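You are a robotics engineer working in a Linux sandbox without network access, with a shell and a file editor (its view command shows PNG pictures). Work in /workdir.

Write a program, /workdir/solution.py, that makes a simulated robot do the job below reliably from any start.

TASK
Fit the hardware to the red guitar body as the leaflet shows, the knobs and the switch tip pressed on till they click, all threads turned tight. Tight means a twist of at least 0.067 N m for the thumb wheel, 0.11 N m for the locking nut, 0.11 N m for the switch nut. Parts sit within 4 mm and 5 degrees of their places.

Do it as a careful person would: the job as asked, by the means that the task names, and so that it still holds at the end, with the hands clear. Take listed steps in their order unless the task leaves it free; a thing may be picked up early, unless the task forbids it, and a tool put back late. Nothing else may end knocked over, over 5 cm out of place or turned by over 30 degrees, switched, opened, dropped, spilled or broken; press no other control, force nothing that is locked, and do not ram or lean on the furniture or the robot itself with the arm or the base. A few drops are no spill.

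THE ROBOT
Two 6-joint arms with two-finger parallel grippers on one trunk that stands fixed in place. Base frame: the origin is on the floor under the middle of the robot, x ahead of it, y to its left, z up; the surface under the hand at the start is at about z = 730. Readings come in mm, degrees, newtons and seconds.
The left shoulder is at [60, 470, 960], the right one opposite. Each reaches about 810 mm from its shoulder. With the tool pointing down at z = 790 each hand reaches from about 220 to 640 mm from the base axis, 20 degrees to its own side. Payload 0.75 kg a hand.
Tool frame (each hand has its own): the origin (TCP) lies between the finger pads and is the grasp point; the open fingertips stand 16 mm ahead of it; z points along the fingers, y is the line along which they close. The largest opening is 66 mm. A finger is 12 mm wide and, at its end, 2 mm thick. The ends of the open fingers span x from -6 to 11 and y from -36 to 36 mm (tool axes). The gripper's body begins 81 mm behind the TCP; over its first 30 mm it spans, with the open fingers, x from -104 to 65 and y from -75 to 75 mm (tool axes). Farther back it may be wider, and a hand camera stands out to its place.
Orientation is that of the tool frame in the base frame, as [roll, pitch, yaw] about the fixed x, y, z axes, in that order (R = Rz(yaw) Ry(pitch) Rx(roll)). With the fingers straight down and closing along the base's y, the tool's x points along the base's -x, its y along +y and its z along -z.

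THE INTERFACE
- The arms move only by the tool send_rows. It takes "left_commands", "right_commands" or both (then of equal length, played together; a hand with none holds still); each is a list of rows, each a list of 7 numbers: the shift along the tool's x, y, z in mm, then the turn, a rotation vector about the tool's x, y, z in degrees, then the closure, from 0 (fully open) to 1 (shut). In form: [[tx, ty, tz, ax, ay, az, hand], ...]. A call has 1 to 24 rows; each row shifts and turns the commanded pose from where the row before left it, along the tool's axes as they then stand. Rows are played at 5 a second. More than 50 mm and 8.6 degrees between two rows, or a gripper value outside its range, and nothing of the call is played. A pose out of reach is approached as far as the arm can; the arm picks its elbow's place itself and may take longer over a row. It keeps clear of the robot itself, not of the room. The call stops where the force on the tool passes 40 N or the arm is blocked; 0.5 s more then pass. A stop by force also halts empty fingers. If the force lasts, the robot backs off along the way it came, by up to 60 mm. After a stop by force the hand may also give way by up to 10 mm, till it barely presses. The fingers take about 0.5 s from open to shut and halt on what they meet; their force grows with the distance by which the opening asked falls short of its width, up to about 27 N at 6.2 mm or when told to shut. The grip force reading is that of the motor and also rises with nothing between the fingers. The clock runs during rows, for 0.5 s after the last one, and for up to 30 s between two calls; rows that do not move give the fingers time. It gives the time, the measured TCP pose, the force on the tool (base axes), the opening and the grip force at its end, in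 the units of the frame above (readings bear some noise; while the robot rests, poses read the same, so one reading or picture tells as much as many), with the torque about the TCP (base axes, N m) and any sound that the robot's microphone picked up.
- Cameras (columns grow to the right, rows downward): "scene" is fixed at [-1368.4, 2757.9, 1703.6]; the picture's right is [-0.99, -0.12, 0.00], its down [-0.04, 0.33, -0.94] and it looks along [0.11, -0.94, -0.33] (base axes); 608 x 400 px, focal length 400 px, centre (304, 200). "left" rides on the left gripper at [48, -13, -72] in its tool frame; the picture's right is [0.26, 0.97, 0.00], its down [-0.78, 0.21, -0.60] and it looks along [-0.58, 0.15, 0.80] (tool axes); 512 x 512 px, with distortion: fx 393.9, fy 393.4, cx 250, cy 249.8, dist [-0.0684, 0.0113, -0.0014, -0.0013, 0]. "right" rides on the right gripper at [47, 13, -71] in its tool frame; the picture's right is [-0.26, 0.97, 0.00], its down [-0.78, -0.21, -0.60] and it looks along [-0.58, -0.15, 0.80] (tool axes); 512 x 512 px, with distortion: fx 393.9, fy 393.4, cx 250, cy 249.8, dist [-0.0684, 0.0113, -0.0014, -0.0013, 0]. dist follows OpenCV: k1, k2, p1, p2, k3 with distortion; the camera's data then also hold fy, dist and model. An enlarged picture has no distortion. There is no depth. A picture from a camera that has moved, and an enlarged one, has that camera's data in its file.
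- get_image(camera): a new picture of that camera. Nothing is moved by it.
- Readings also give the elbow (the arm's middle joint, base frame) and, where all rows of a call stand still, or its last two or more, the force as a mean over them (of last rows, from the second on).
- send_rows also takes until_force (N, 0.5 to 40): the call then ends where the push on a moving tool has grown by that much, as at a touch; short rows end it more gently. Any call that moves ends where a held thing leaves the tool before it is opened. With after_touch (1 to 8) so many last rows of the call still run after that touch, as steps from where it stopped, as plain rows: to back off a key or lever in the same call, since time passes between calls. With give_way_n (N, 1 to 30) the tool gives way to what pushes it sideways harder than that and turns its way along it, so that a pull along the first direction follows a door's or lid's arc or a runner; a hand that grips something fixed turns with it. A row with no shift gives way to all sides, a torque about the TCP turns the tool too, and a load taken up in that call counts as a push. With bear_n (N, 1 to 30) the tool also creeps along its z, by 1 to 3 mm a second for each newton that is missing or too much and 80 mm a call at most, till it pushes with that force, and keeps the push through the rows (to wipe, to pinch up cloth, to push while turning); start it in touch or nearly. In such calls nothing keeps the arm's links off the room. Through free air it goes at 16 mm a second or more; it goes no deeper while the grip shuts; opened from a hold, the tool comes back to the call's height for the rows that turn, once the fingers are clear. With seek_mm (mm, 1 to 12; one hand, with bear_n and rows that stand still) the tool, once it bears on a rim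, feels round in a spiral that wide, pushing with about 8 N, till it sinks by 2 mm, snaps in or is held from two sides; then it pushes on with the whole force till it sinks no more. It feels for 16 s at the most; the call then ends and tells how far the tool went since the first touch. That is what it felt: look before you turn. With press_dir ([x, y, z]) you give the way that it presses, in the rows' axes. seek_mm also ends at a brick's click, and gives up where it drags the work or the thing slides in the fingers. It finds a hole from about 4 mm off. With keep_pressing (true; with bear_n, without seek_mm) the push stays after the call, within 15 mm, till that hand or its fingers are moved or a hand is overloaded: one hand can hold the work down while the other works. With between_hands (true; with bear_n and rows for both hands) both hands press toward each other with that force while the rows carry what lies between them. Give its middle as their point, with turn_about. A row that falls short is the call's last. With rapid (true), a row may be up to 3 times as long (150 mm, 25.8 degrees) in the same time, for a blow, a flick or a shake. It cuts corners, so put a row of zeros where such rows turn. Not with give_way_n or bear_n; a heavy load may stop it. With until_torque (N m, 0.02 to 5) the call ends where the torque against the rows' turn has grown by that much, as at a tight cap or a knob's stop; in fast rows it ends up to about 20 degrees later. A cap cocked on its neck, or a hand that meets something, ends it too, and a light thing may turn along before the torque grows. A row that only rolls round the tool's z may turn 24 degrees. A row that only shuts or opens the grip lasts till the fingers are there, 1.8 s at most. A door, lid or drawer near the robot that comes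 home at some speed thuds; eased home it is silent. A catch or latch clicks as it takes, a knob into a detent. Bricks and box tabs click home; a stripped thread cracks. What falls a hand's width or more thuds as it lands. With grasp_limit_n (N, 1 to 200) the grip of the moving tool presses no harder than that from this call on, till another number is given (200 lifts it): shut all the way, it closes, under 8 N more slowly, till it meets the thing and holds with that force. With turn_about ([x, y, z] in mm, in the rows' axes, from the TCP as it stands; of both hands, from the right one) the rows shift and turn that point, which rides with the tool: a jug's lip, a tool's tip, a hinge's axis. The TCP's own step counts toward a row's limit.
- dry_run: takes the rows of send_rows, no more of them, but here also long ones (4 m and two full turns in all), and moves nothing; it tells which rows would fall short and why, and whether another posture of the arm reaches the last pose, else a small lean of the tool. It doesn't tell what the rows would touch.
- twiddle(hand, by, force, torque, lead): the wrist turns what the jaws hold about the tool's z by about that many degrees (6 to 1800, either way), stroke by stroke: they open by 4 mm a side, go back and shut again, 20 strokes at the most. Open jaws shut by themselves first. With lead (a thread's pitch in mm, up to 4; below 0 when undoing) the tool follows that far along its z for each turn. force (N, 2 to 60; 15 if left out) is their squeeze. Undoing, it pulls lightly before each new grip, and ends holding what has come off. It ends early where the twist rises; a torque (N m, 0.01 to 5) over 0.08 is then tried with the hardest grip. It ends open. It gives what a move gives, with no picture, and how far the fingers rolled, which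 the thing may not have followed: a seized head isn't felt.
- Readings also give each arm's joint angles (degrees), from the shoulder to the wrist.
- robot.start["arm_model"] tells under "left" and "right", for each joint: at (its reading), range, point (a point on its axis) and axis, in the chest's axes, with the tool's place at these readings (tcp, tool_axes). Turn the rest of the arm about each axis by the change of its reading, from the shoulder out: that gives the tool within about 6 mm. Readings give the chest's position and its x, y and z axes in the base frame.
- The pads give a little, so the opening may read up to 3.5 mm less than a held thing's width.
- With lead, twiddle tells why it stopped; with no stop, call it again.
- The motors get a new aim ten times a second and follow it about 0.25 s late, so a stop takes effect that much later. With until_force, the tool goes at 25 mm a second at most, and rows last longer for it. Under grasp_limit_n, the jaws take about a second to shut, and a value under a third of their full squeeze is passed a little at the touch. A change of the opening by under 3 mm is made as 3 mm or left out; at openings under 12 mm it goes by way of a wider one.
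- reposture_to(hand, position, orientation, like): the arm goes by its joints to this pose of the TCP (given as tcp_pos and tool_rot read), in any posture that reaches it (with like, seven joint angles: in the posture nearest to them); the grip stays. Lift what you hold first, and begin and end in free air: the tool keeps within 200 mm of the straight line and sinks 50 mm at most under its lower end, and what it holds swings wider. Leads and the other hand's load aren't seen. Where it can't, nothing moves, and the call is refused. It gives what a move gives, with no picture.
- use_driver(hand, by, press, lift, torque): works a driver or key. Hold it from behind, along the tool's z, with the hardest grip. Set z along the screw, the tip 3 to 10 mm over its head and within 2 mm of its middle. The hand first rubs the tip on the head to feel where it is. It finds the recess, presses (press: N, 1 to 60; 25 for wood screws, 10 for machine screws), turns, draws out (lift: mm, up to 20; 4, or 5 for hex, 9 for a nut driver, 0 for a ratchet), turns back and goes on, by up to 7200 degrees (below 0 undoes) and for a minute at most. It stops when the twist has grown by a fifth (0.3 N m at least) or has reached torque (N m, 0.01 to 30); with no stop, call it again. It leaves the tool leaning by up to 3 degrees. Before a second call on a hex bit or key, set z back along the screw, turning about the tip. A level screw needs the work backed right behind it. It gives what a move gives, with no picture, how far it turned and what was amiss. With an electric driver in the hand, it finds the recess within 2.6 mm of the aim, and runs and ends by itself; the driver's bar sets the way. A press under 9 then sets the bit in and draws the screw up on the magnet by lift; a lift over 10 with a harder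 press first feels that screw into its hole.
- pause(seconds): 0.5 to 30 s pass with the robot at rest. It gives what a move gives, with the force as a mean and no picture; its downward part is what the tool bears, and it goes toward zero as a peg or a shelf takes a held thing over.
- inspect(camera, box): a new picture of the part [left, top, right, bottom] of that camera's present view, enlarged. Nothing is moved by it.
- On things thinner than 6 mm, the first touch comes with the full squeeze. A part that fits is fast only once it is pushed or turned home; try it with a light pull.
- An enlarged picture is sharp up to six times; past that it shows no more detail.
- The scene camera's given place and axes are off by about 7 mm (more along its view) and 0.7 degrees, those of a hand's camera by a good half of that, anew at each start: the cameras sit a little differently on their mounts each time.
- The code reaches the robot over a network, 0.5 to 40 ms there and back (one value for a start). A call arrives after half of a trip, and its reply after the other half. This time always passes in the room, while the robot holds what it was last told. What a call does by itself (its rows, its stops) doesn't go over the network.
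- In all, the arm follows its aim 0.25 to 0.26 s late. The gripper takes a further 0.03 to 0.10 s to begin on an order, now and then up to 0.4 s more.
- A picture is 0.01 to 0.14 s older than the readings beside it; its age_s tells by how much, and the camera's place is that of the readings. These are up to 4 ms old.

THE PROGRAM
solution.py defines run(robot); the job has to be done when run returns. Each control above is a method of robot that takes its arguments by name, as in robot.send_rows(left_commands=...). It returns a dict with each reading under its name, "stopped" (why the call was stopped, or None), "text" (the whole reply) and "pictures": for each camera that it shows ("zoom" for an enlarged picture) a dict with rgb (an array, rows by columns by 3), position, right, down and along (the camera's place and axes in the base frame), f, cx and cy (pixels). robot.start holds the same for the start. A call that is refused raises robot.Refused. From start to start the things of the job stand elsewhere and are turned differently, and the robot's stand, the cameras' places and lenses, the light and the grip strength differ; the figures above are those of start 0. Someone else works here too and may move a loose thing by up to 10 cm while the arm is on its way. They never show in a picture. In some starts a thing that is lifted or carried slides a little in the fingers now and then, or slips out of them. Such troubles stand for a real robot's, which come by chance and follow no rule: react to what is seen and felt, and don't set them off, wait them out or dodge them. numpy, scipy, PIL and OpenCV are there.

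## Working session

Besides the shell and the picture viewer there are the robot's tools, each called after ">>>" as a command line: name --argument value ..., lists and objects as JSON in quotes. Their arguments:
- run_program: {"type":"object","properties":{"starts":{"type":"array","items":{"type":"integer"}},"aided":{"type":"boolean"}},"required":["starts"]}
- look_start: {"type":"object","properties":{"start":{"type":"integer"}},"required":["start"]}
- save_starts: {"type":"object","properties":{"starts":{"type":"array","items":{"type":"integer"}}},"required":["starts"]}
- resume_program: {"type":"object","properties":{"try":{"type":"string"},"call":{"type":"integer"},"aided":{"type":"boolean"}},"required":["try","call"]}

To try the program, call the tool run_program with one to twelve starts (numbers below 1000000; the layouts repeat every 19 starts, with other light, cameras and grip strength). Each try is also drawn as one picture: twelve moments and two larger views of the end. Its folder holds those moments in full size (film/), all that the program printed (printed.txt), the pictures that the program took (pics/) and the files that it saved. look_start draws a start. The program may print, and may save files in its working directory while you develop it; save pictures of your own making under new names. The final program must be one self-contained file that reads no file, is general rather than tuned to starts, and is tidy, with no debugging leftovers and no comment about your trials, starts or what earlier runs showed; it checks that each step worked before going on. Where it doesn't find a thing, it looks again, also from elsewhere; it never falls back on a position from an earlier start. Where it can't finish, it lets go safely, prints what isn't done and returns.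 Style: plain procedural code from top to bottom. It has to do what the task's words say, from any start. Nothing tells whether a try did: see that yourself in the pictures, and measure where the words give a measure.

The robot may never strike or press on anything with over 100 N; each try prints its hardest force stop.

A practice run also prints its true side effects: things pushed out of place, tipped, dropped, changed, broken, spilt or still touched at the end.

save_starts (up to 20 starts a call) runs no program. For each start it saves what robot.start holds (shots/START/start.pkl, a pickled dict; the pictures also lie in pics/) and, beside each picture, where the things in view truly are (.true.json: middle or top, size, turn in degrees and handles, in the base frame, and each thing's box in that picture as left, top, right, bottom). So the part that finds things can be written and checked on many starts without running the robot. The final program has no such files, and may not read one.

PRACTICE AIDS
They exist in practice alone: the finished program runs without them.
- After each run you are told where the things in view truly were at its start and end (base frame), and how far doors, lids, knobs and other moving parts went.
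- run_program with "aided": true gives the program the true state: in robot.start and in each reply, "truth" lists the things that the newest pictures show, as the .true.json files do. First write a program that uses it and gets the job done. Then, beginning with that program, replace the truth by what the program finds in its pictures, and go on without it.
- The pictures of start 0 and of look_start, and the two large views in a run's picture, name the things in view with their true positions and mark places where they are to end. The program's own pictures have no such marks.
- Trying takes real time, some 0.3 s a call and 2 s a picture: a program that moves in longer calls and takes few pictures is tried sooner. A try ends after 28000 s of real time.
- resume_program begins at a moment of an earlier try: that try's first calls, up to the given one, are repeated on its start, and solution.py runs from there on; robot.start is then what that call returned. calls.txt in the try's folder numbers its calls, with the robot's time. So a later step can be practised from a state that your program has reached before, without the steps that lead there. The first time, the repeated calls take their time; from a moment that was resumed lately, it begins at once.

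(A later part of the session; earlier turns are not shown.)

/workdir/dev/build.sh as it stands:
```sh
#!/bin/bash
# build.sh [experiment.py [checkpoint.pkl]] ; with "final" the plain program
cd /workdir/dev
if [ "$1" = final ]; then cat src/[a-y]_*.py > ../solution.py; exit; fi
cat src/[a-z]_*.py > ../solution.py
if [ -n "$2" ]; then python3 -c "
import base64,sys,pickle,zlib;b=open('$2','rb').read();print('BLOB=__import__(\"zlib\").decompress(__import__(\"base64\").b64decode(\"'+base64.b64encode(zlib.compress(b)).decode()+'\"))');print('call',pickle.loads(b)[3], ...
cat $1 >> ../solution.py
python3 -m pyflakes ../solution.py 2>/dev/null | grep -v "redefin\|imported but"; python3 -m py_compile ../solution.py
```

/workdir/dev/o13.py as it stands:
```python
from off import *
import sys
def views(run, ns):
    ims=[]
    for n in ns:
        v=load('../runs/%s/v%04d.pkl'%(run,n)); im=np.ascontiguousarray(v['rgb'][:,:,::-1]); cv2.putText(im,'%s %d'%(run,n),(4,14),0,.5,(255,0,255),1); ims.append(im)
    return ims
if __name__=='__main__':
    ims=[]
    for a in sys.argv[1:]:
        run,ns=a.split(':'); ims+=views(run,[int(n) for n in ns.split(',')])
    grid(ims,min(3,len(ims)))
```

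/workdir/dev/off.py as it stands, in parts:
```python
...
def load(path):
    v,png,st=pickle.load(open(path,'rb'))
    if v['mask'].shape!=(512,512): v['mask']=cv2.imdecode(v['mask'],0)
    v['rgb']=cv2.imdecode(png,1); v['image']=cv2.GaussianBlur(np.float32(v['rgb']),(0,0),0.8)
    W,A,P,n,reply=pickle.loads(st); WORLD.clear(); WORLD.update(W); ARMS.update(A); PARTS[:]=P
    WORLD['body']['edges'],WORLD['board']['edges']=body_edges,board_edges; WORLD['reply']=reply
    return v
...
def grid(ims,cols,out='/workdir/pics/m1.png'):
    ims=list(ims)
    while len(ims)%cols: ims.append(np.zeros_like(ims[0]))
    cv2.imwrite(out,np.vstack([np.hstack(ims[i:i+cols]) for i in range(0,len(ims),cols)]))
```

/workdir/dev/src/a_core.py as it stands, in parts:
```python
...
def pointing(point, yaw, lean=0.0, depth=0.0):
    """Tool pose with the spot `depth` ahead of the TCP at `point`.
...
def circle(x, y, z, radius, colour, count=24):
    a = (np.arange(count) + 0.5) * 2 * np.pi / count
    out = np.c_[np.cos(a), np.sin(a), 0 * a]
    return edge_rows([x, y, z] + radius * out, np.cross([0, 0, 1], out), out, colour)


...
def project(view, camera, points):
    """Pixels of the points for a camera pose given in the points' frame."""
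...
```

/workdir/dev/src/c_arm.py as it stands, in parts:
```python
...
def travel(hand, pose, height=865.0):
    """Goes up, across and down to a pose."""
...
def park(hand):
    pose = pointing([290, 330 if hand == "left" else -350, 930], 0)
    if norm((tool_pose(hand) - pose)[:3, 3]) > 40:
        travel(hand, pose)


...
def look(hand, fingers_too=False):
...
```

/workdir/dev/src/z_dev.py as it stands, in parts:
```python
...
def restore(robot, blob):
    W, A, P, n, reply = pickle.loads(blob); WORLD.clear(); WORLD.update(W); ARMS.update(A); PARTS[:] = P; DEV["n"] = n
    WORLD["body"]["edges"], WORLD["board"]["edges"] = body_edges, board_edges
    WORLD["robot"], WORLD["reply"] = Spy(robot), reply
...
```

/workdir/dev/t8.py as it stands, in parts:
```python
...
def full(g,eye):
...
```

>>> run_program --starts '[4,5,7,8,10,16]' --aided true

```text
start 4: the program ran to its end; ended at 178 s after 93 calls; force stops 0; side effects: none; picture: runs/045_start4/film.png
truly, at the start (base frame, mm): open-coil pickup middle [418.0, 263.0, 742.0], turned -75.0 degrees; pickup ring middle [621.0, -431.0, 749.0], turned -114.0 degrees; covered pickup middle [460.0, 329.0, 742.0], turned -87.0 degrees; pickup ring middle [581.0, -523.0, 749.0], turned -114.0 degrees; guitar bridge middle [719.0, 266.0, 736.0], turned -71.0 degrees; tailpiece middle [606.0, 302.0, 737.0], turned -98.0 degrees; switch washer middle [546.0, -377.0, 748.0], turned -114.0 degrees; locking nut middle [452.0, -443.0, 746.0], turned -114.0 degrees; thumb wheel middle [475.0, -391.0, 749.0], turned -114.0 degrees; locking nut middle [430.0, -494.0, 746.0], turned -114.0 degrees; volume knob middle [442.0, -316.0, 747.0], turned -114.0 degrees; volume knob middle [397.0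, -419.0, 747.0], turned -114.0 degrees; tone knob middle [420.0, -367.0, 747.0], turned -114.0 degrees; tone knob middle [375.0, -470.0, 747.0], turned -114.0 degrees; switch nut middle [518.0, -441.0, 751.0], turned -114.0 degrees; switch tip middle [492.0, -501.0, 749.0], turned -114.0 degrees
truly, at the end (base frame, mm): open-coil pickup middle [418.0, 263.0, 742.0], turned -75.0 degrees; pickup ring middle [621.0, -431.0, 749.0], turned -114.0 degrees; covered pickup middle [460.0, 329.0, 742.0], turned -87.0 degrees; pickup ring middle [581.0, -523.0, 749.0], turned -114.0 degrees; switch washer middle [546.0, -377.0, 748.0], turned -114.0 degrees; locking nut middle [452.0, -443.0, 746.0], turned -114.0 degrees; thumb wheel middle [475.0, -391.0, 749.0], turned -114.0 degrees; locking nut middle [430.0, -494.0, 746.0], turned -114.0 degrees; volume knob middle [442.0, -316.0, 747.0], turned -114.0 degrees; volume knob middle [397.0, -419.0, 747.0], turned -114.0 degrees; tone knob middle [420.0, -367.0, 747.0], turned -114.0 degrees; tone knob middle [375.0, -470.0, 747.0], turned -114.0 degrees; switch nut middle [518.0, -441.0, 751.0], turned -114.0 degrees; switch tip middle [492.0, -501.0, 749.0], turned -114.0 degrees; parts board middle [518.0, -441.0, 740.0], turned -114.0 degrees; valve middle [453.0, 475.0, 779.0], turned -90.0 degrees

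start 5: the program ran to its end; ended at 172 s after 90 calls; force stops 0; side effects: none; picture: runs/045_start5/film.png
truly, at the start (base frame, mm): open-coil pickup middle [412.0, 260.0, 742.0], turned -89.0 degrees; pickup ring middle [603.0, -355.0, 749.0], turned -95.0 degrees; covered pickup middle [499.0, 361.0, 742.0], turned -88.0 degrees; pickup ring middle [594.0, -455.0, 749.0], turned -95.0 degrees; guitar bridge middle [676.0, 246.0, 736.0], turned -94.0 degrees; tailpiece middle [705.0, 339.0, 737.0], turned -115.0 degrees; thumb wheel middle [456.0, -309.0, 749.0], turned -95.0 degrees; locking nut middle [447.0, -420.0, 746.0], turned -95.0 degrees; thumb wheel middle [451.0, -364.0, 749.0], turned -95.0 degrees; locking nut middle [442.0, -476.0, 746.0], turned -95.0 degrees; volume knob middle [396.0, -304.0, 747.0], turned -95.0 degrees; volume knob middle [387.0, -415.0, 747.0], turned -95.0 degrees; tone knob middle [392.0, -359.0, 747.0], turned -95.0 degrees; tone knob middle [382.0, -471.0, 747.0], turned -95.0 degrees; switch nut middle [509.0, -397.0, 751.0], turned -95.0 degrees; switch tip middle [504.0, -462.0, 749.0], turned -95.0 degrees
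truly, at the end (base frame, mm): open-coil pickup middle [412.0, 260.0, 742.0], turned -89.0 degrees; pickup ring middle [603.0, -355.0, 749.0], turned -95.0 degrees; covered pickup middle [499.0, 361.0, 742.0], turned -88.0 degrees; pickup ring middle [594.0, -455.0, 749.0], turned -95.0 degrees; tailpiece middle [705.0, 339.0, 737.0], turned -115.0 degrees; switch washer middle [515.0, -327.0, 748.0], turned -95.0 degrees; thumb wheel middle [456.0, -309.0, 749.0], turned -95.0 degrees; locking nut middle [447.0, -420.0, 746.0], turned -95.0 degrees; thumb wheel middle [451.0, -364.0, 749.0], turned -95.0 degrees; locking nut middle [442.0, -476.0, 746.0], turned -95.0 degrees; volume knob middle [396.0, -304.0, 747.0], turned -95.0 degrees; volume knob middle [387.0, -415.0, 747.0], turned -95.0 degrees; tone knob middle [392.0, -359.0, 747.0], turned -95.0 degrees; tone knob middle [382.0, -471.0, 747.0], turned -95.0 degrees; switch nut middle [509.0, -397.0, 751.0], turned -95.0 degrees; switch tip middle [504.0, -462.0, 749.0], turned -95.0 degrees

start 7: the program ran to its end; ended at 205 s after 106 calls; force stops 1, the hardest at 40 N; side effects: gb body is still touched; picture: runs/045_start7/film.png
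truly, at the start (base frame, mm): open-coil pickup middle [415.0, 256.0, 742.0], turned -75.0 degrees; pickup ring middle [642.0, -364.0, 749.0], turned -81.0 degrees; covered pickup middle [390.0, 346.0, 742.0], turned -59.0 degrees; pickup ring middle [658.0, -462.0, 749.0], turned -81.0 degrees; guitar bridge middle [522.0, 258.0, 736.0], turned -66.0 degrees; tailpiece middle [715.0, 299.0, 737.0], turned -101.0 degrees; switch washer middle [550.0, -359.0, 748.0], turned -81.0 degrees; thumb wheel middle [488.0, -355.0, 749.0], turned -81.0 degrees; locking nut middle [507.0, -465.0, 746.0], turned -81.0 degrees; thumb wheel middle [497.0, -410.0, 749.0], turned -81.0 degrees; locking nut middle [516.0, -520.0, 746.0], turned -81.0 degrees; volume knob middle [429.0, -365.0, 747.0], turned -81.0 degrees; volume knob middle [447.0, -475.0, 747.0], turned -81.0 degrees; tone knob middle [438.0, -420.0, 747.0], turned -81.0 degrees; switch nut middle [561.0, -428.0, 751.0], turned -81.0 degrees; switch tip middle [572.0, -492.0, 749.0], turned -81.0 degrees
truly, at the end (base frame, mm): open-coil pickup middle [415.0, 256.0, 742.0], turned -75.0 degrees; pickup ring middle [642.0, -364.0, 749.0], turned -81.0 degrees; covered pickup middle [390.0, 346.0, 742.0], turned -59.0 degrees; pickup ring middle [658.0, -462.0, 749.0], turned -81.0 degrees; switch washer middle [550.0, -359.0, 748.0], turned -81.0 degrees; thumb wheel middle [488.0, -355.0, 749.0], turned -81.0 degrees; locking nut middle [507.0, -465.0, 746.0], turned -81.0 degrees; thumb wheel middle [497.0, -410.0, 749.0], turned -81.0 degrees; locking nut middle [516.0, -520.0, 746.0], turned -81.0 degrees; volume knob middle [429.0, -365.0, 747.0], turned -81.0 degrees; volume knob middle [447.0,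 -475.0, 747.0], turned -81.0 degrees; tone knob middle [438.0, -420.0, 747.0], turned -81.0 degrees; tone knob middle [456.0, -530.0, 747.0], turned -81.0 degrees; switch nut middle [561.0, -428.0, 751.0], turned -81.0 degrees; switch tip middle [572.0, -492.0, 749.0], turned -81.0 degrees; parts board middle [561.0, -428.0, 740.0], turned -81.0 degrees

start 8: the program ran to its end; ended at 178 s after 92 calls; force stops 0; side effects: none; picture: runs/045_start8/film.png
truly, at the start (base frame, mm): open-coil pickup middle [498.0, 273.0, 742.0], turned -93.0 degrees; pickup ring middle [663.0, -393.0, 749.0], turned -99.0 degrees; pickup ring middle [648.0, -492.0, 749.0], turned -99.0 degrees; tailpiece middle [597.0, 335.0, 737.0], turned -84.0 degrees; switch washer middle [577.0, -359.0, 748.0], turned -99.0 degrees; thumb wheel middle [520.0, -336.0, 749.0], turned -99.0 degrees; locking nut middle [503.0, -447.0, 746.0], turned -99.0 degrees; thumb wheel middle [512.0, -391.0, 749.0], turned -99.0 degrees; locking nut middle [494.0, -502.0, 746.0], turned -99.0 degrees; volume knob middle [461.0, -327.0, 747.0], turned -99.0 degrees; volume knob middle [444.0, -437.0, 747.0], turned -99.0 degrees; tone knob middle [452.0, -382.0, 747.0], turned -99.0 degrees; tone knob middle [435.0, -493.0, 747.0], turned -99.0 degrees; switch nut middle [567.0, -428.0, 751.0], turned -99.0 degrees; switch tip middle [557.0, -493.0, 749.0], turned -99.0 degrees; guitar body middle [557.0, -30.0, 770.0], turned -90.0 degrees
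truly, at the end (base frame, mm): open-coil pickup middle [498.0, 273.0, 742.0], turned -93.0 degrees; pickup ring middle [663.0, -393.0, 749.0], turned -99.0 degrees; pickup ring middle [648.0, -492.0, 749.0], turned -99.0 degrees; switch washer middle [577.0, -359.0, 748.0], turned -99.0 degrees; thumb wheel middle [520.0, -336.0, 749.0], turned -99.0 degrees; locking nut middle [503.0, -447.0, 746.0], turned -99.0 degrees; thumb wheel middle [512.0, -391.0, 749.0], turned -99.0 degrees; locking nut middle [494.0, -502.0, 746.0], turned -99.0 degrees; volume knob middle [461.0, -327.0, 747.0], turned -99.0 degrees; volume knob middle [444.0, -437.0, 747.0], turned -99.0 degrees; tone knob middle [452.0, -382.0, 747.0], turned -99.0 degrees; tone knob middle [435.0, -493.0, 747.0], turned -99.0 degrees; switch nut middle [567.0, -428.0, 751.0], turned -99.0 degrees; switch tip middle [557.0, -493.0, 749.0], turned -99.0 degrees; parts board middle [567.0, -428.0, 740.0], turned -99.0 degrees; valve middle [453.0, 475.0, 779.0], turned -90.0 degrees

start 10: the program ran to its end; ended at 182 s after 94 calls; force stops 0; side effects: none; picture: runs/045_start10/film.png
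truly, at the start (base frame, mm): open-coil pickup middle [502.0, 289.0, 742.0], turned -89.0 degrees; pickup ring middle [575.0, -371.0, 749.0], turned -98.0 degrees; covered pickup middle [469.0, 348.0, 742.0], turned -88.0 degrees; pickup ring middle [561.0, -470.0, 749.0], turned -98.0 degrees; guitar bridge middle [617.0, 255.0, 736.0], turned -84.0 degrees; switch washer middle [489.0, -338.0, 748.0], turned -98.0 degrees; thumb wheel middle [431.0, -316.0, 749.0], turned -98.0 degrees; locking nut middle [416.0, -427.0, 746.0], turned -98.0 degrees; thumb wheel middle [424.0, -371.0, 749.0], turned -98.0 degrees; locking nut middle [408.0, -482.0, 746.0], turned -98.0 degrees; volume knob middle [372.0, -307.0, 747.0], turned -98.0 degrees; volume knob middle [356.0, -418.0, 747.0], turned -98.0 degrees; tone knob middle [364.0, -363.0, 747.0], turned -98.0 degrees; tone knob middle [348.0, -474.0, 747.0], turned -98.0 degrees; switch nut middle [479.0, -407.0, 751.0], turned -98.0 degrees; switch tip middle [470.0, -472.0, 749.0], turned -98.0 degrees
truly, at the end (base frame, mm): open-coil pickup middle [502.0, 289.0, 742.0], turned -89.0 degrees; pickup ring middle [575.0, -371.0, 749.0], turned -98.0 degrees; covered pickup middle [469.0, 348.0, 742.0], turned -88.0 degrees; pickup ring middle [561.0, -470.0, 749.0], turned -98.0 degrees; switch washer middle [489.0, -338.0, 748.0], turned -98.0 degrees; thumb wheel middle [431.0, -316.0, 749.0], turned -98.0 degrees; locking nut middle [416.0, -427.0, 746.0], turned -98.0 degrees; thumb wheel middle [424.0, -371.0, 749.0], turned -98.0 degrees; locking nut middle [408.0, -482.0, 746.0], turned -98.0 degrees; volume knob middle [372.0, -307.0, 747.0], turned -98.0 degrees; volume knob middle [356.0,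 -418.0, 747.0], turned -98.0 degrees; tone knob middle [364.0, -363.0, 747.0], turned -98.0 degrees; tone knob middle [348.0, -474.0, 747.0], turned -98.0 degrees; switch nut middle [479.0, -407.0, 751.0], turned -98.0 degrees; switch tip middle [470.0, -472.0, 749.0], turned -98.0 degrees; parts board middle [479.0, -407.0, 740.0], turned -98.0 degrees

start 16: the program ran to its end; ended at 181 s after 92 calls; force stops 0; side effects: none; picture: runs/045_start16/film.png
truly, at the start (base frame, mm): open-coil pickup middle [381.0, 250.0, 742.0], turned -97.0 degrees; pickup ring middle [544.0, -401.0, 749.0], turned -107.0 degrees; covered pickup middle [374.0, 339.0, 742.0], turned -90.0 degrees; pickup ring middle [514.0, -496.0, 749.0], turned -107.0 degrees; tailpiece middle [728.0, 233.0, 737.0], turned -89.0 degrees; switch washer middle [464.0, -355.0, 748.0], turned -107.0 degrees; thumb wheel middle [411.0, -324.0, 749.0], turned -107.0 degrees; locking nut middle [378.0, -431.0, 746.0], turned -107.0 degrees; thumb wheel middle [394.0, -377.0, 749.0], turned -107.0 degrees; locking nut middle [361.0, -484.0, 746.0], turned -107.0 degrees; volume knob middle [353.0, -306.0, 747.0], turned -107.0 degrees; volume knob middle [320.0, -413.0, 747.0], turned -107.0 degrees; tone knob middle [337.0, -360.0, 747.0], turned -107.0 degrees; tone knob middle [304.0, -467.0, 747.0], turned -107.0 degrees; switch nut middle [443.0, -422.0, 751.0], turned -107.0 degrees; parts board middle [443.0, -422.0, 740.0], turned -107.0 degrees
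truly, at the end (base frame, mm): open-coil pickup middle [381.0, 250.0, 742.0], turned -97.0 degrees; pickup ring middle [544.0, -401.0, 749.0], turned -107.0 degrees; covered pickup middle [374.0, 339.0, 742.0], turned -90.0 degrees; pickup ring middle [514.0, -496.0, 749.0], turned -107.0 degrees; tailpiece middle [728.0, 233.0, 737.0], turned -89.0 degrees; switch washer middle [464.0, -355.0, 748.0], turned -107.0 degrees; locking nut middle [378.0, -431.0, 746.0], turned -107.0 degrees; thumb wheel middle [394.0, -377.0, 749.0], turned -107.0 degrees; locking nut middle [361.0, -484.0, 746.0], turned -107.0 degrees; volume knob middle [353.0, -306.0, 747.0], turned -107.0 degrees; volume knob middle [320.0, -413.0, 747.0], turned -107.0 degrees; tone knob middle [337.0, -360.0, 747.0], turned -107.0 degrees; tone knob middle [304.0, -467.0, 747.0], turned -107.0 degrees; switch nut middle [443.0, -422.0, 751.0], turned -107.0 degrees; switch tip middle [424.0, -484.0, 749.0], turned -107.0 degrees; parts board middle [443.0, -422.0, 740.0], turned -107.0 degrees
```

```bash
cd /workdir/runs; for s in 4 5 7 8 10 16; do echo "== $s"; grep -A1 "^= find_again\|^= survey body\|draw_body\|^   goal\|^!" 045_start$s/dev.txt | grep -v "^--\|^= find\|^#\|^    f\|^= surv" | cut -c1-160; done; grep "pull\|goal" 045_start7/dev.txt
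```

```text
== 4
       [558.82   5.9  778.25] 0.1 [-0.04 -0.06] 2
   goal 752.3666686304418 ((-43, -35, 0), 9.5, -0.05) [455.   0. 778.] 0.0
       [467.99  -4.17 778.71] -6.4 [-0.11 -0.09] 3
   goal 682.1238292858117 ((-38, 46, 23), 16, 0.19) [422.99 -12.78 778.  ] 2.2640434540232044
       [427.4    0.65 778.68] 7.7 [-0.04 -0.03] 4
   goal 660.3359844600167 ((-34.5, 0, 20), 13, 0.06) [380.2  -14.67 778.  ] 10.689013549445956
       [379.07  -5.64 778.5 ] 20.6 [-1.22 -0.1 ] 5
   goal 625.0658474766028 ((-43, -35, 0), 9.5, -0.05) [333. -30. 778.] 17.96951397079188
!88 168s   r [326.8, -76.3, 786.7] F[-0.2, -1.4, 0.4] Mz0.02 o0.0/26.0 stopped in row 2 (right hand): the arm was blocked (hand on something outside); the comma
       [349.2  -30.03 778.08] 14.9 [-1.1  -0.06] 6
= draw_body_near -> True calls 39-91 t=173 cpu 3.7
       [ 519.26 -441.85  739.24] -23.6 [-0.01  0.04] 7
== 5
       [556.4    7.42 777.96] -0.0 [0.   0.04] 2
   goal 751.7278389143697 ((-43, -35, 0), 9.5, -0.05) [455.   0. 778.] 0.0
       [465.66  -3.7  778.45] -5.6 [-0.02 -0.  ] 3
   goal 681.0629152436727 ((-38, 46, 23), 16, 0.19) [421.44 -12.47 778.  ] 3.0098994905836447
       [424.09   0.56 778.36] 9.8 [-0.07  0.05] 4
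   goal 658.0765353519599 ((-43, -35, 0), 9.5, -0.05) [378.54 -14.72 778.  ] 7.374840763487345
       [373.92  -7.47 777.89] 6.6 [-1.22  0.06] 5
   goal 622.1758009169577 ((-34.5, 0, 20), 13, 0.06) [333. -30. 778.] 9.386024872912618
       [338.74 -36.21 777.15] 6.3 [-1.01  0.06] 6
= draw_body_near -> True calls 39-88 t=167 cpu 3.6
       [ 509.39 -395.65  739.26] -4.8 [ 0.06 -0.05] 7
== 7
       [559.52   1.82 778.24] -0.3 [ 0.16 -0.23] 2
   goal 750.0803264283622 ((-43, -35, 0), 9.5, -0.05) [455.   0. 778.] 0.0
       [471.45  -7.63 780.03] -6.2 [ 0.06 -0.43] 3
   goal 681.9229806751182 ((-38, 46, 23), 16, 0.19) [425.3  -15.09 778.  ] 2.6397011272578954
       [429.63  -3.41 780.45] 8.1 [ 0.12 -0.4 ] 4
   goal 658.5157421823402 ((-43, -35, 0), 9.5, -0.05) [381.32 -16.7  778.  ] 5.629091741609808
       [380.74  -9.05 780.59] 1.2 [-1.17 -0.49] 5
   goal 624.4755126896597 ((-38, 46, 23), 16, 0.19) [333. -30. 778.] 11.061874764556375
!89 174s   r [307.2, 26.9, 804.9] F[-7.3, -11.7, 1.4] Mz-0.01 o0.0/0.1 stopped in row 4 (right hand): the force on the tool passed its limit at 40 N (the readin
       [344.68 -19.28 780.24] 9.7 [-0.85 -0.57] 6
   goal 596.4240632436071 ((-43, -35, 0), 9.5, -0.05) [333. -30. 778.] 8.865579228238934
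       [340.5  -32.7  780.11] 5.3 [-0.89 -0.44] 7
= draw_body_near -> True calls 39-104 t=200 cpu 4.5
       [ 561.47 -432.94  738.96] 9.1 [ 0.03 -0.12] 8
== 8
       [559.09   8.26 778.  ] 0.2 [0.03 0.03] 2
   goal 754.2293384537708 ((-43, -35, 0), 9.5, -0.05) [455.   0. 778.] 0.0
       [464.97  -4.05 778.3 ] -5.4 [-0.04 -0.02] 3
   goal 680.343552042347 ((-38, 46, 23), 16, 0.19) [420.98 -12.7  778.  ] 3.1141036311666532
       [422.68   0.75 778.09] 10.5 [0.08 0.04] 4
   goal 657.3275656577314 ((-43, -35, 0), 9.5, -0.05) [377.84 -14.63 778.  ] 8.091026185221757
       [377.84  -6.15 777.94] 6.9 [-1.24  0.02] 5
   goal 625.4507931394979 ((-34.5, 0, 20), 13, 0.06) [333. -30. 778.] 9.99678394644288
       [339.57 -38.13 777.24] 5.5 [-1.01  0.06] 6
= draw_body_near -> True calls 39-90 t=173 cpu 3.7
       [ 568.76 -426.46  739.31] -8.8 [0.03 0.07] 7
== 10
       [561.81   7.37 779.15] 0.2 [ 0.04 -0.2 ] 2
   goal 755.5573456474133 ((-43, -35, 0), 9.5, -0.05) [455.   0. 778.] 0.0
       [470.75  -3.4  779.64] -5.9 [ 0.03 -0.2 ] 3
   goal 684.6678837066061 ((-38, 46, 23), 16, 0.19) [424.84 -12.27 778.  ] 3.0008520711495095
       [430.16   0.59 780.09] 8.6 [ 0.02 -0.2 ] 4
   goal 661.9562607669284 ((-43, -35, 0), 9.5, -0.05) [381.58 -14.71 778.  ] 6.087930098934087
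       [377.    -6.53 780.02] 4.4 [-1.22 -0.18] 5
   goal 624.6897204412534 ((-34.5, 0, 20), 13, 0.06) [333. -30. 778.] 7.356937852483795
       [341.02 -35.77 779.37] 3.5 [-1.05 -0.16] 6
= draw_body_near -> True calls 39-92 t=177 cpu 3.7
       [ 485.84 -407.16  739.19] -7.8 [ 0.13 -0.04] 7
== 16
       [554.16   8.21 778.39] -0.1 [ 0.14 -0.07] 2
   goal 750.720967472031 ((-43, -35, 0), 9.5, -0.05) [455.   0. 778.] 0.0
       [467.66  -4.6  778.48] -4.7 [ 0.18 -0.17] 3
   goal 681.8059750833073 ((-38, 46, 23), 16, 0.19) [422.77 -13.07 778.  ] 4.010265064299191
       [423.5   -0.57 778.7 ] 9.8 [ 0.22 -0.09] 4
   goal 656.8853439610759 ((-43, -35, 0), 9.5, -0.05) [378.25 -15.29 778.  ] 7.384715428112241
       [373.51  -7.86 778.57] 6.6 [-0.93 -0.25] 5
   goal 621.6396950792127 ((-34.5, 0, 20), 13, 0.06) [333. -30. 778.] 9.403261844326686
       [337.62 -31.48 777.92] 8.5 [-0.76 -0.27] 6
= draw_body_near -> True calls 39-90 t=176 cpu 3.5
       [ 439.25 -421.14  739.29] -17.3 [0.04 0.21] 7
   goal 750.0803264283622 ((-43, -35, 0), 9.5, -0.05) [455.   0. 778.] 0.0
      pull 0 22 [-0.69  1.98  1.96] [-0.  0. -0.] [-7.3, -9.4, 3.3]
      pull 1 16 [-16.65   2.06  -1.29] [-42.96  43.67  -9.54] [9.7, -7.4, 6.5]
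      pull 2 10 [-19.42   3.72  -1.41] [-46.99  39.8   -7.22] [24.8, 8.2, 2.6]
      pull 3 4 [-16.43   5.35  -1.06] [-50.19  36.04  -5.09] [26.8, 9.5, 0.6]
      pull 4 -1 [-13.77   7.53  -1.32] [-52.02  33.55  -3.5 ] [28.2, 11.9, 4.3]
      pull 5 -7 [-11.79   7.27  -1.56] [-52.92  32.24  -1.94] [19.5, 1.1, 7.3]
      pull 6 -7 [-11.47   7.08  -1.44] [-52.9   32.26  -2.28] [22.2, 2.4, 5.0]
      pull 7 -7 [-11.48   7.07  -1.44] [-52.88  32.27  -2.54] [27.1, 8.3, 4.2]
      pull 8 -7 [-11.47   7.08  -1.44] [-52.86  32.28  -2.78] [26.7, 7.5, 4.3]
   goal 681.9229806751182 ((-38, 46, 23), 16, 0.19) [425.3  -15.09 778.  ] 2.6397011272578954
      pull 0 25 [-1.3   2.29  3.54] [-0.  0. -0.] [-6.7, -10.0, 1.6]
      pull 1 19 [-14.97  -0.16   1.71] [-49.28  35.96 -11.04] [11.8, -5.5, 4.9]
      pull 2 14 [-12.4   -0.77   1.84] [-52.44  32.16  -7.74] [16.7, 5.7, -2.3]
      pull 3 9 [-2.55 -3.35  2.29] [-54.7  28.8  -4.8] [19.2, 11.9, 2.7]
   goal 658.5157421823402 ((-43, -35, 0), 9.5, -0.05) [381.32 -16.7  778.  ] 5.629091741609808
      pull 0 -8 [-5.29  2.46  5.05] [-0.  0.  0.] [11.4, 12.1, 2.5]
      pull 1 -8 [-13.34   0.02   3.6 ] [-37.5  28.8   0. ] [22.5, 11.0, -2.5]
      pull 2 -8 [-4.32 -2.69  2.31] [-43.83  27.33   1.8 ] [22.5, 9.7, -1.2]
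      pull 3 -8 [ 2.84 -4.19  2.45] [-45.65  24.51   2.96] [19.5, 9.1, -0.9]
   goal 624.4755126896597 ((-38, 46, 23), 16, 0.19) [333. -30. 778.] 11.061874764556375
      pull 0 2 [-1.14  2.68  2.3 ] [-0.  0. -0.] [-7.5, -13.0, 0.9]
      pull 1 -4 [-7.24 -3.13  1.71] [-41.82  22.77  -1.8 ] [16.7, 8.9, 4.3]
      pull 2 -8 [ 1.12 -4.26  4.53] [-44.65  19.68   0.86] [14.5, 12.0, 2.0]
   goal 596.4240632436071 ((-43, -35, 0), 9.5, -0.05) [333. -30. 778.] 8.865579228238934
      pull 0 -8 [-5.64 -0.93  0.03] [-0.  0.  0.] [6.1, 7.0, 5.4]
      pull 1 -8 [-5.69 -1.57  3.41] [-16.4   10.12   0.  ] [12.5, 8.8, -0.9]
      pull 2 -8 [-9.7  -4.62  3.38] [-19.11   9.17   1.7 ] [21.6, 19.6, -7.8]
      pull 3 -8 [-9.3  -0.53  2.63] [-23.83   6.69   3.39] [23.2, 18.4, -10.4]
      pull 4 -8 [-6.66  2.86  1.95] [-28.48   6.43   4.71] [21.3, 16.7, -10.4]
```

View /workdir/runs/045_start7/film.png

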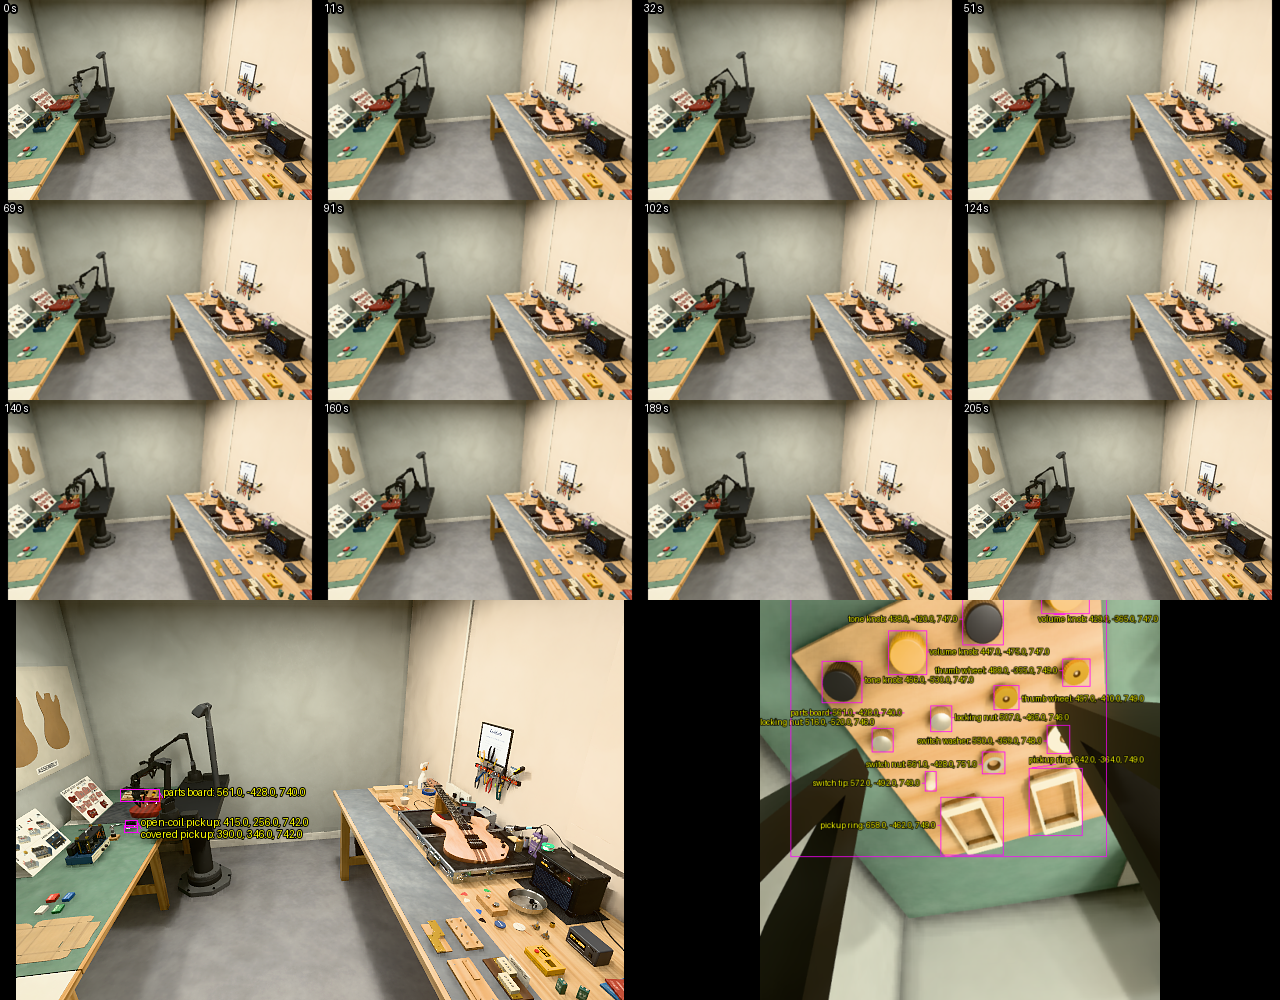

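```bash
cd /workdir/runs; tail -32 045_start7/dev.txt | grep -v "^    f" | cut -c1-330; echo; grep -B12 -A6 "^!88" 045_start4/dev.txt | cut -c1-420
```

```text
   goal 596.4240632436071 ((-43, -35, 0), 9.5, -0.05) [333. -30. 778.] 8.865579228238934
#93 183s   r [322.4, -48.4, 831.6] F[2.1, 1.9, 3.0] Mz0.05 o0.0/22.2  
#94 185s   r [323.1, -48.8, 801.8] F[0.8, 0.5, 2.3] Mz0.04 o0.0/21.6  
#95 187s   r [321.9, -47.7, 803.2] F[0.9, 0.9, 3.1] Mz0.01 o0.0/21.8  
#96 189s   r [321.5, -49.2, 789.7] F[-2.2, -4.5, 8.5] Mz0.08 o0.0/21.8  
#97 190s   r [320.7, -50.8, 787.8] F[6.1, 7.0, 5.4] Mz0.0 o0.0/21.5  
      pull 0 -8 [-5.64 -0.93  0.03] [-0.  0.  0.] [6.1, 7.0, 5.4]
#98 191s   r [316.7, -53.7, 784.6] F[12.5, 8.8, -0.9] Mz0.0 o0.0/22.1  
      pull 1 -8 [-5.69 -1.57  3.41] [-16.4   10.12   0.  ] [12.5, 8.8, -0.9]
#99 192s   r [316.7, -54.2, 784.9] F[21.6, 19.6, -7.8] Mz-0.14 o0.0/21.9  
      pull 2 -8 [-9.7  -4.62  3.38] [-19.11   9.17   1.7 ] [21.6, 19.6, -7.8]
#100 193s   r [312.2, -61.8, 785.8] F[23.2, 18.4, -10.4] Mz-0.04 o0.0/21.8  
      pull 3 -8 [-9.3  -0.53  2.63] [-23.83   6.69   3.39] [23.2, 18.4, -10.4]
#101 194s   r [309.5, -65.2, 786.4] F[21.3, 16.7, -10.4] Mz-0.01 o0.0/22.3  
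      pull 4 -8 [-6.66  2.86  1.95] [-28.48   6.43   4.71] [21.3, 16.7, -10.4]
#102 196s   r [315.1, -63.0, 857.4] F[0.0, 0.1, -3.7] Mz-0.06 o0.0/21.8  
#103 200s   r [255.3, -132.0, 945.0] F[0.3, 2.2, 3.3] Mz0.0 o66.0/0.1  
= find_again right body -> True calls 102-104 t=200 cpu 0.8
       [340.5  -32.7  780.11] 5.3 [-0.89 -0.44] 7
= draw_body_near -> True calls 39-104 t=200 cpu 4.5
#105 205s   r [427.7, -445.5, 905.4] F[2.2, -0.1, 2.5] Mz0.03 o66.0/0.0  
= find_again right board -> True calls 104-106 t=205 cpu 1.6
       [ 561.47 -432.94  738.96] 9.1 [ 0.03 -0.12] 8

#82 160s   r [365.6, -47.6, 780.5] F[8.2, 11.7, 3.1] Mz0.01 o0.0/25.8  
      pull 0 -8 [-5.08 -0.74  3.42] [-0.  0.  0.] [8.2, 11.7, 3.1]
#83 162s   r [355.6, -53.4, 780.4] F[19.0, 13.6, -1.3] Mz-0.05 o0.0/26.0  
      pull 1 -8 [-11.21  -2.72   3.69] [-26.9   18.54   0.  ] [19.0, 13.6, -1.3]
#84 163s   r [336.2, -61.3, 781.6] F[23.1, 16.4, -4.6] Mz0.02 o0.0/25.3  
      pull 2 -8 [-7.95 -2.63  2.64] [-32.01  16.13   1.85] [23.1, 16.4, -4.6]
#85 164s   r [330.1, -72.2, 789.4] F[25.8, 17.0, -1.5] Mz0.04 o0.0/25.7  
      pull 3 -8 [-17.99   0.47  -5.01] [-35.49  13.77   3.16] [25.8, 17.0, -1.5]
#86 165s   r [328.0, -74.8, 788.8] F[26.6, 13.6, -0.2] Mz0.01 o0.0/26.0  
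      pull 4 -8 [-15.9    3.04  -4.42] [-44.48  14.     0.66] [26.6, 13.6, -0.2]
#87 166s   r [327.8, -75.1, 788.8] F[30.3, 12.4, 1.8] Mz-0.06 o0.0/25.9  
      pull 5 -8 [-15.71   3.33  -4.42] [-52.43  15.52  -1.55] [30.3, 12.4, 1.8]
!88 168s   r [326.8, -76.3, 786.7] F[-0.2, -1.4, 0.4] Mz0.02 o0.0/26.0 stopped in row 2 (right hand): the arm was blocked (hand on something outside); the commanded pose is now the measured one 
#89 169s   r [331.3, -74.5, 860.0] F[-0.1, 0.5, -3.6] Mz-0.02 o0.0/25.8  
#90 173s   r [264.4, -139.5, 954.7] F[-0.5, 1.2, 2.5] Mz0.04 o66.0/0.1  
    f0091 body 408 0.94 [-0.23 -1.09 -0.07 -2.12 -1.32  0.09] [349.21 -30.03 778.09] 14.9
    f0091 body 408 0.94 [-0.26 -1.06 -3.06 10.3  -1.22  0.08] [349.2  -30.05 778.08] 14.9
    f0091 body 414 0.25 [ 0.14  3.34  2.43  0.21 -0.14 -1.03] [370.95 -24.52 776.97] 14.4
= find_again right body -> True calls 89-91 t=173 cpu 0.9
```

```bash
cd /workdir/dev; python3 o13.py 045_start7:104,92 045_start4:91 045_start5:88 045_start16:90 044_start9:65
```

```text
(no output)
```

View /workdir/pics/m1.png

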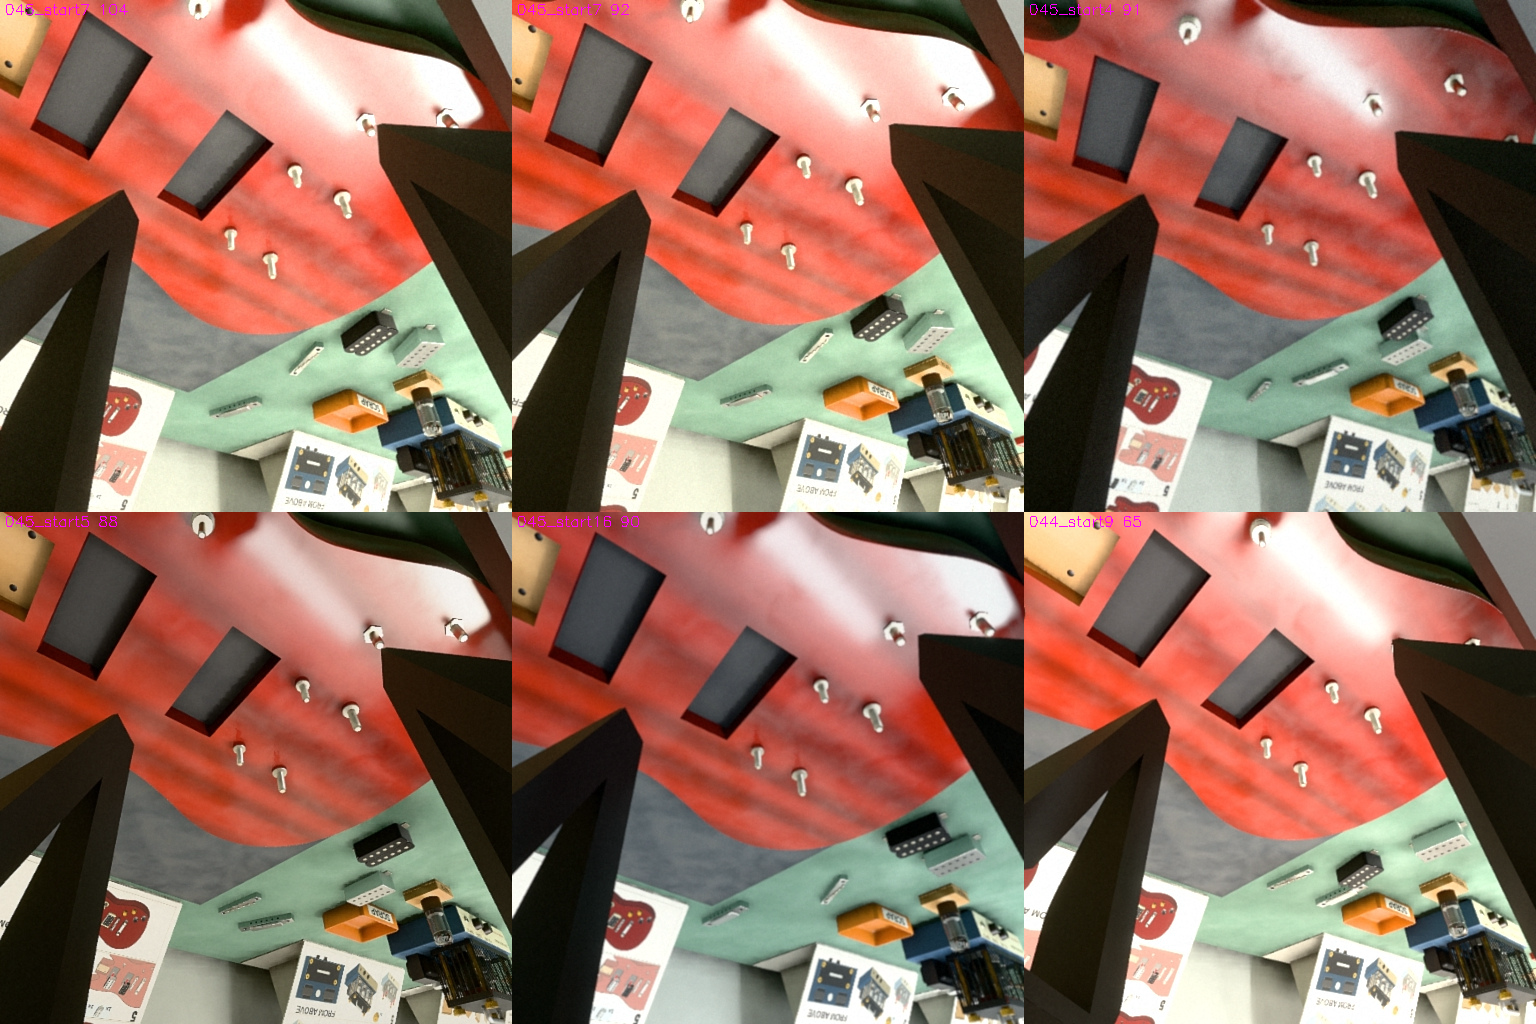

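```bash
cd /workdir/dev; cat > mkck.py <<'EOF'
import pickle,sys
run,n=sys.argv[1].split(':'); st=pickle.load(open('../runs/%s/v%04d.pkl'%(run,int(n)),'rb'))[2]
open('../runs/%s/ck_v%s.pkl'%(run,n),'wb').write(st)
EOF
python3 mkck.py 045_start7:106
cat > x22.py <<'EOF'
def run(robot):
    restore(robot, BLOB)
    for p, yaw in (((290, -60, 960), 90), ((260, 20, 900), 90), ((260, -200, 960), 90), ((300,-30,980), 140), ((260,-330,960), 90)):
        travel("right", pointing(p, yaw), 950); look("right")
    park("right")
EOF
./build.sh x22.py ../runs/045_start7/ck_v106.pkl
```

```text
call 106
```

>>> resume_program --try "045_start7" --call 106 --aided true

```text
start 7: the program ran to its end; ended at 229 s after 11 calls; force stops 1, the hardest at 40 N; side effects: gb body is still touched; picture: runs/046_start7/film.png
truly, at the start (base frame, mm): open-coil pickup middle [415.0, 256.0, 742.0], turned -75.0 degrees; pickup ring middle [642.0, -364.0, 749.0], turned -81.0 degrees; covered pickup middle [390.0, 346.0, 742.0], turned -59.0 degrees; pickup ring middle [658.0, -462.0, 749.0], turned -81.0 degrees; guitar bridge middle [522.0, 258.0, 736.0], turned -66.0 degrees; tailpiece middle [715.0, 299.0, 737.0], turned -101.0 degrees; switch washer middle [550.0, -359.0, 748.0], turned -81.0 degrees; thumb wheel middle [488.0, -355.0, 749.0], turned -81.0 degrees; locking nut middle [507.0, -465.0, 746.0], turned -81.0 degrees; thumb wheel middle [497.0, -410.0, 749.0], turned -81.0 degrees; locking nut middle [516.0, -520.0, 746.0], turned -81.0 degrees; volume knob middle [429.0, -365.0, 747.0], turned -81.0 degrees; volume knob middle [447.0, -475.0, 747.0], turned -81.0 degrees; tone knob middle [438.0, -420.0, 747.0], turned -81.0 degrees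; switch nut middle [561.0, -428.0, 751.0], turned -81.0 degrees; switch tip middle [572.0, -492.0, 749.0], turned -81.0 degrees
truly, at the end (base frame, mm): open-coil pickup middle [415.0, 256.0, 742.0], turned -75.0 degrees; pickup ring middle [642.0, -364.0, 749.0], turned -81.0 degrees; covered pickup middle [390.0, 346.0, 742.0], turned -59.0 degrees; pickup ring middle [658.0, -462.0, 749.0], turned -81.0 degrees; guitar bridge middle [522.0, 258.0, 736.0], turned -66.0 degrees; tailpiece middle [715.0, 299.0, 737.0], turned -101.0 degrees; switch washer middle [550.0, -359.0, 748.0], turned -81.0 degrees; thumb wheel middle [488.0, -355.0, 749.0], turned -81.0 degrees; locking nut middle [507.0, -465.0, 746.0], turned -81.0 degrees; thumb wheel middle [497.0, -410.0, 749.0], turned -81.0 degrees; locking nut middle [516.0, -520.0, 746.0], turned -81.0 degrees; volume knob middle [429.0, -365.0, 747.0], turned -81.0 degrees; volume knob middle [447.0, -475.0, 747.0], turned -81.0 degrees; tone knob middle [438.0, -420.0, 747.0], turned -81.0 degrees; switch nut middle [561.0, -428.0, 751.0], turned -81.0 degrees; switch tip middle [572.0, -492.0, 749.0], turned -81.0 degrees
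```

```bash
cd /workdir/dev; ls ../runs/046_start7/v*; cat > o15.py <<'EOF'
from off import *
import sys
run=sys.argv[1]; ims=[]
for f in sorted(glob.glob('../runs/%s/v*.pkl'%run)):
    v=load(f); im=np.ascontiguousarray(v['rgb'][:,:,::-1]).astype(float); im=np.uint8(255*(im/255)**0.6)
    for x,z,c in ((175,778,(0,255,255)),(150,778,(255,255,0)),(175,730,(255,0,255))):
        P=np.c_[np.full(30,x),np.linspace(-250,300,30),np.full(30,z)]
        ok=((P-v['camera'][:3,3])@v['camera'][:3,2])>30
        for q in project(v,v['camera'],P[ok]): cv2.circle(im,tuple(int(a) for a in q),2,c,-1)
    ims.append(im)
grid(ims,3)
EOF
python3 o15.py 046_start7
```

```text
../runs/046_start7/v0108.pkl
../runs/046_start7/v0110.pkl
../runs/046_start7/v0112.pkl
../runs/046_start7/v0114.pkl
../runs/046_start7/v0116.pkl
```

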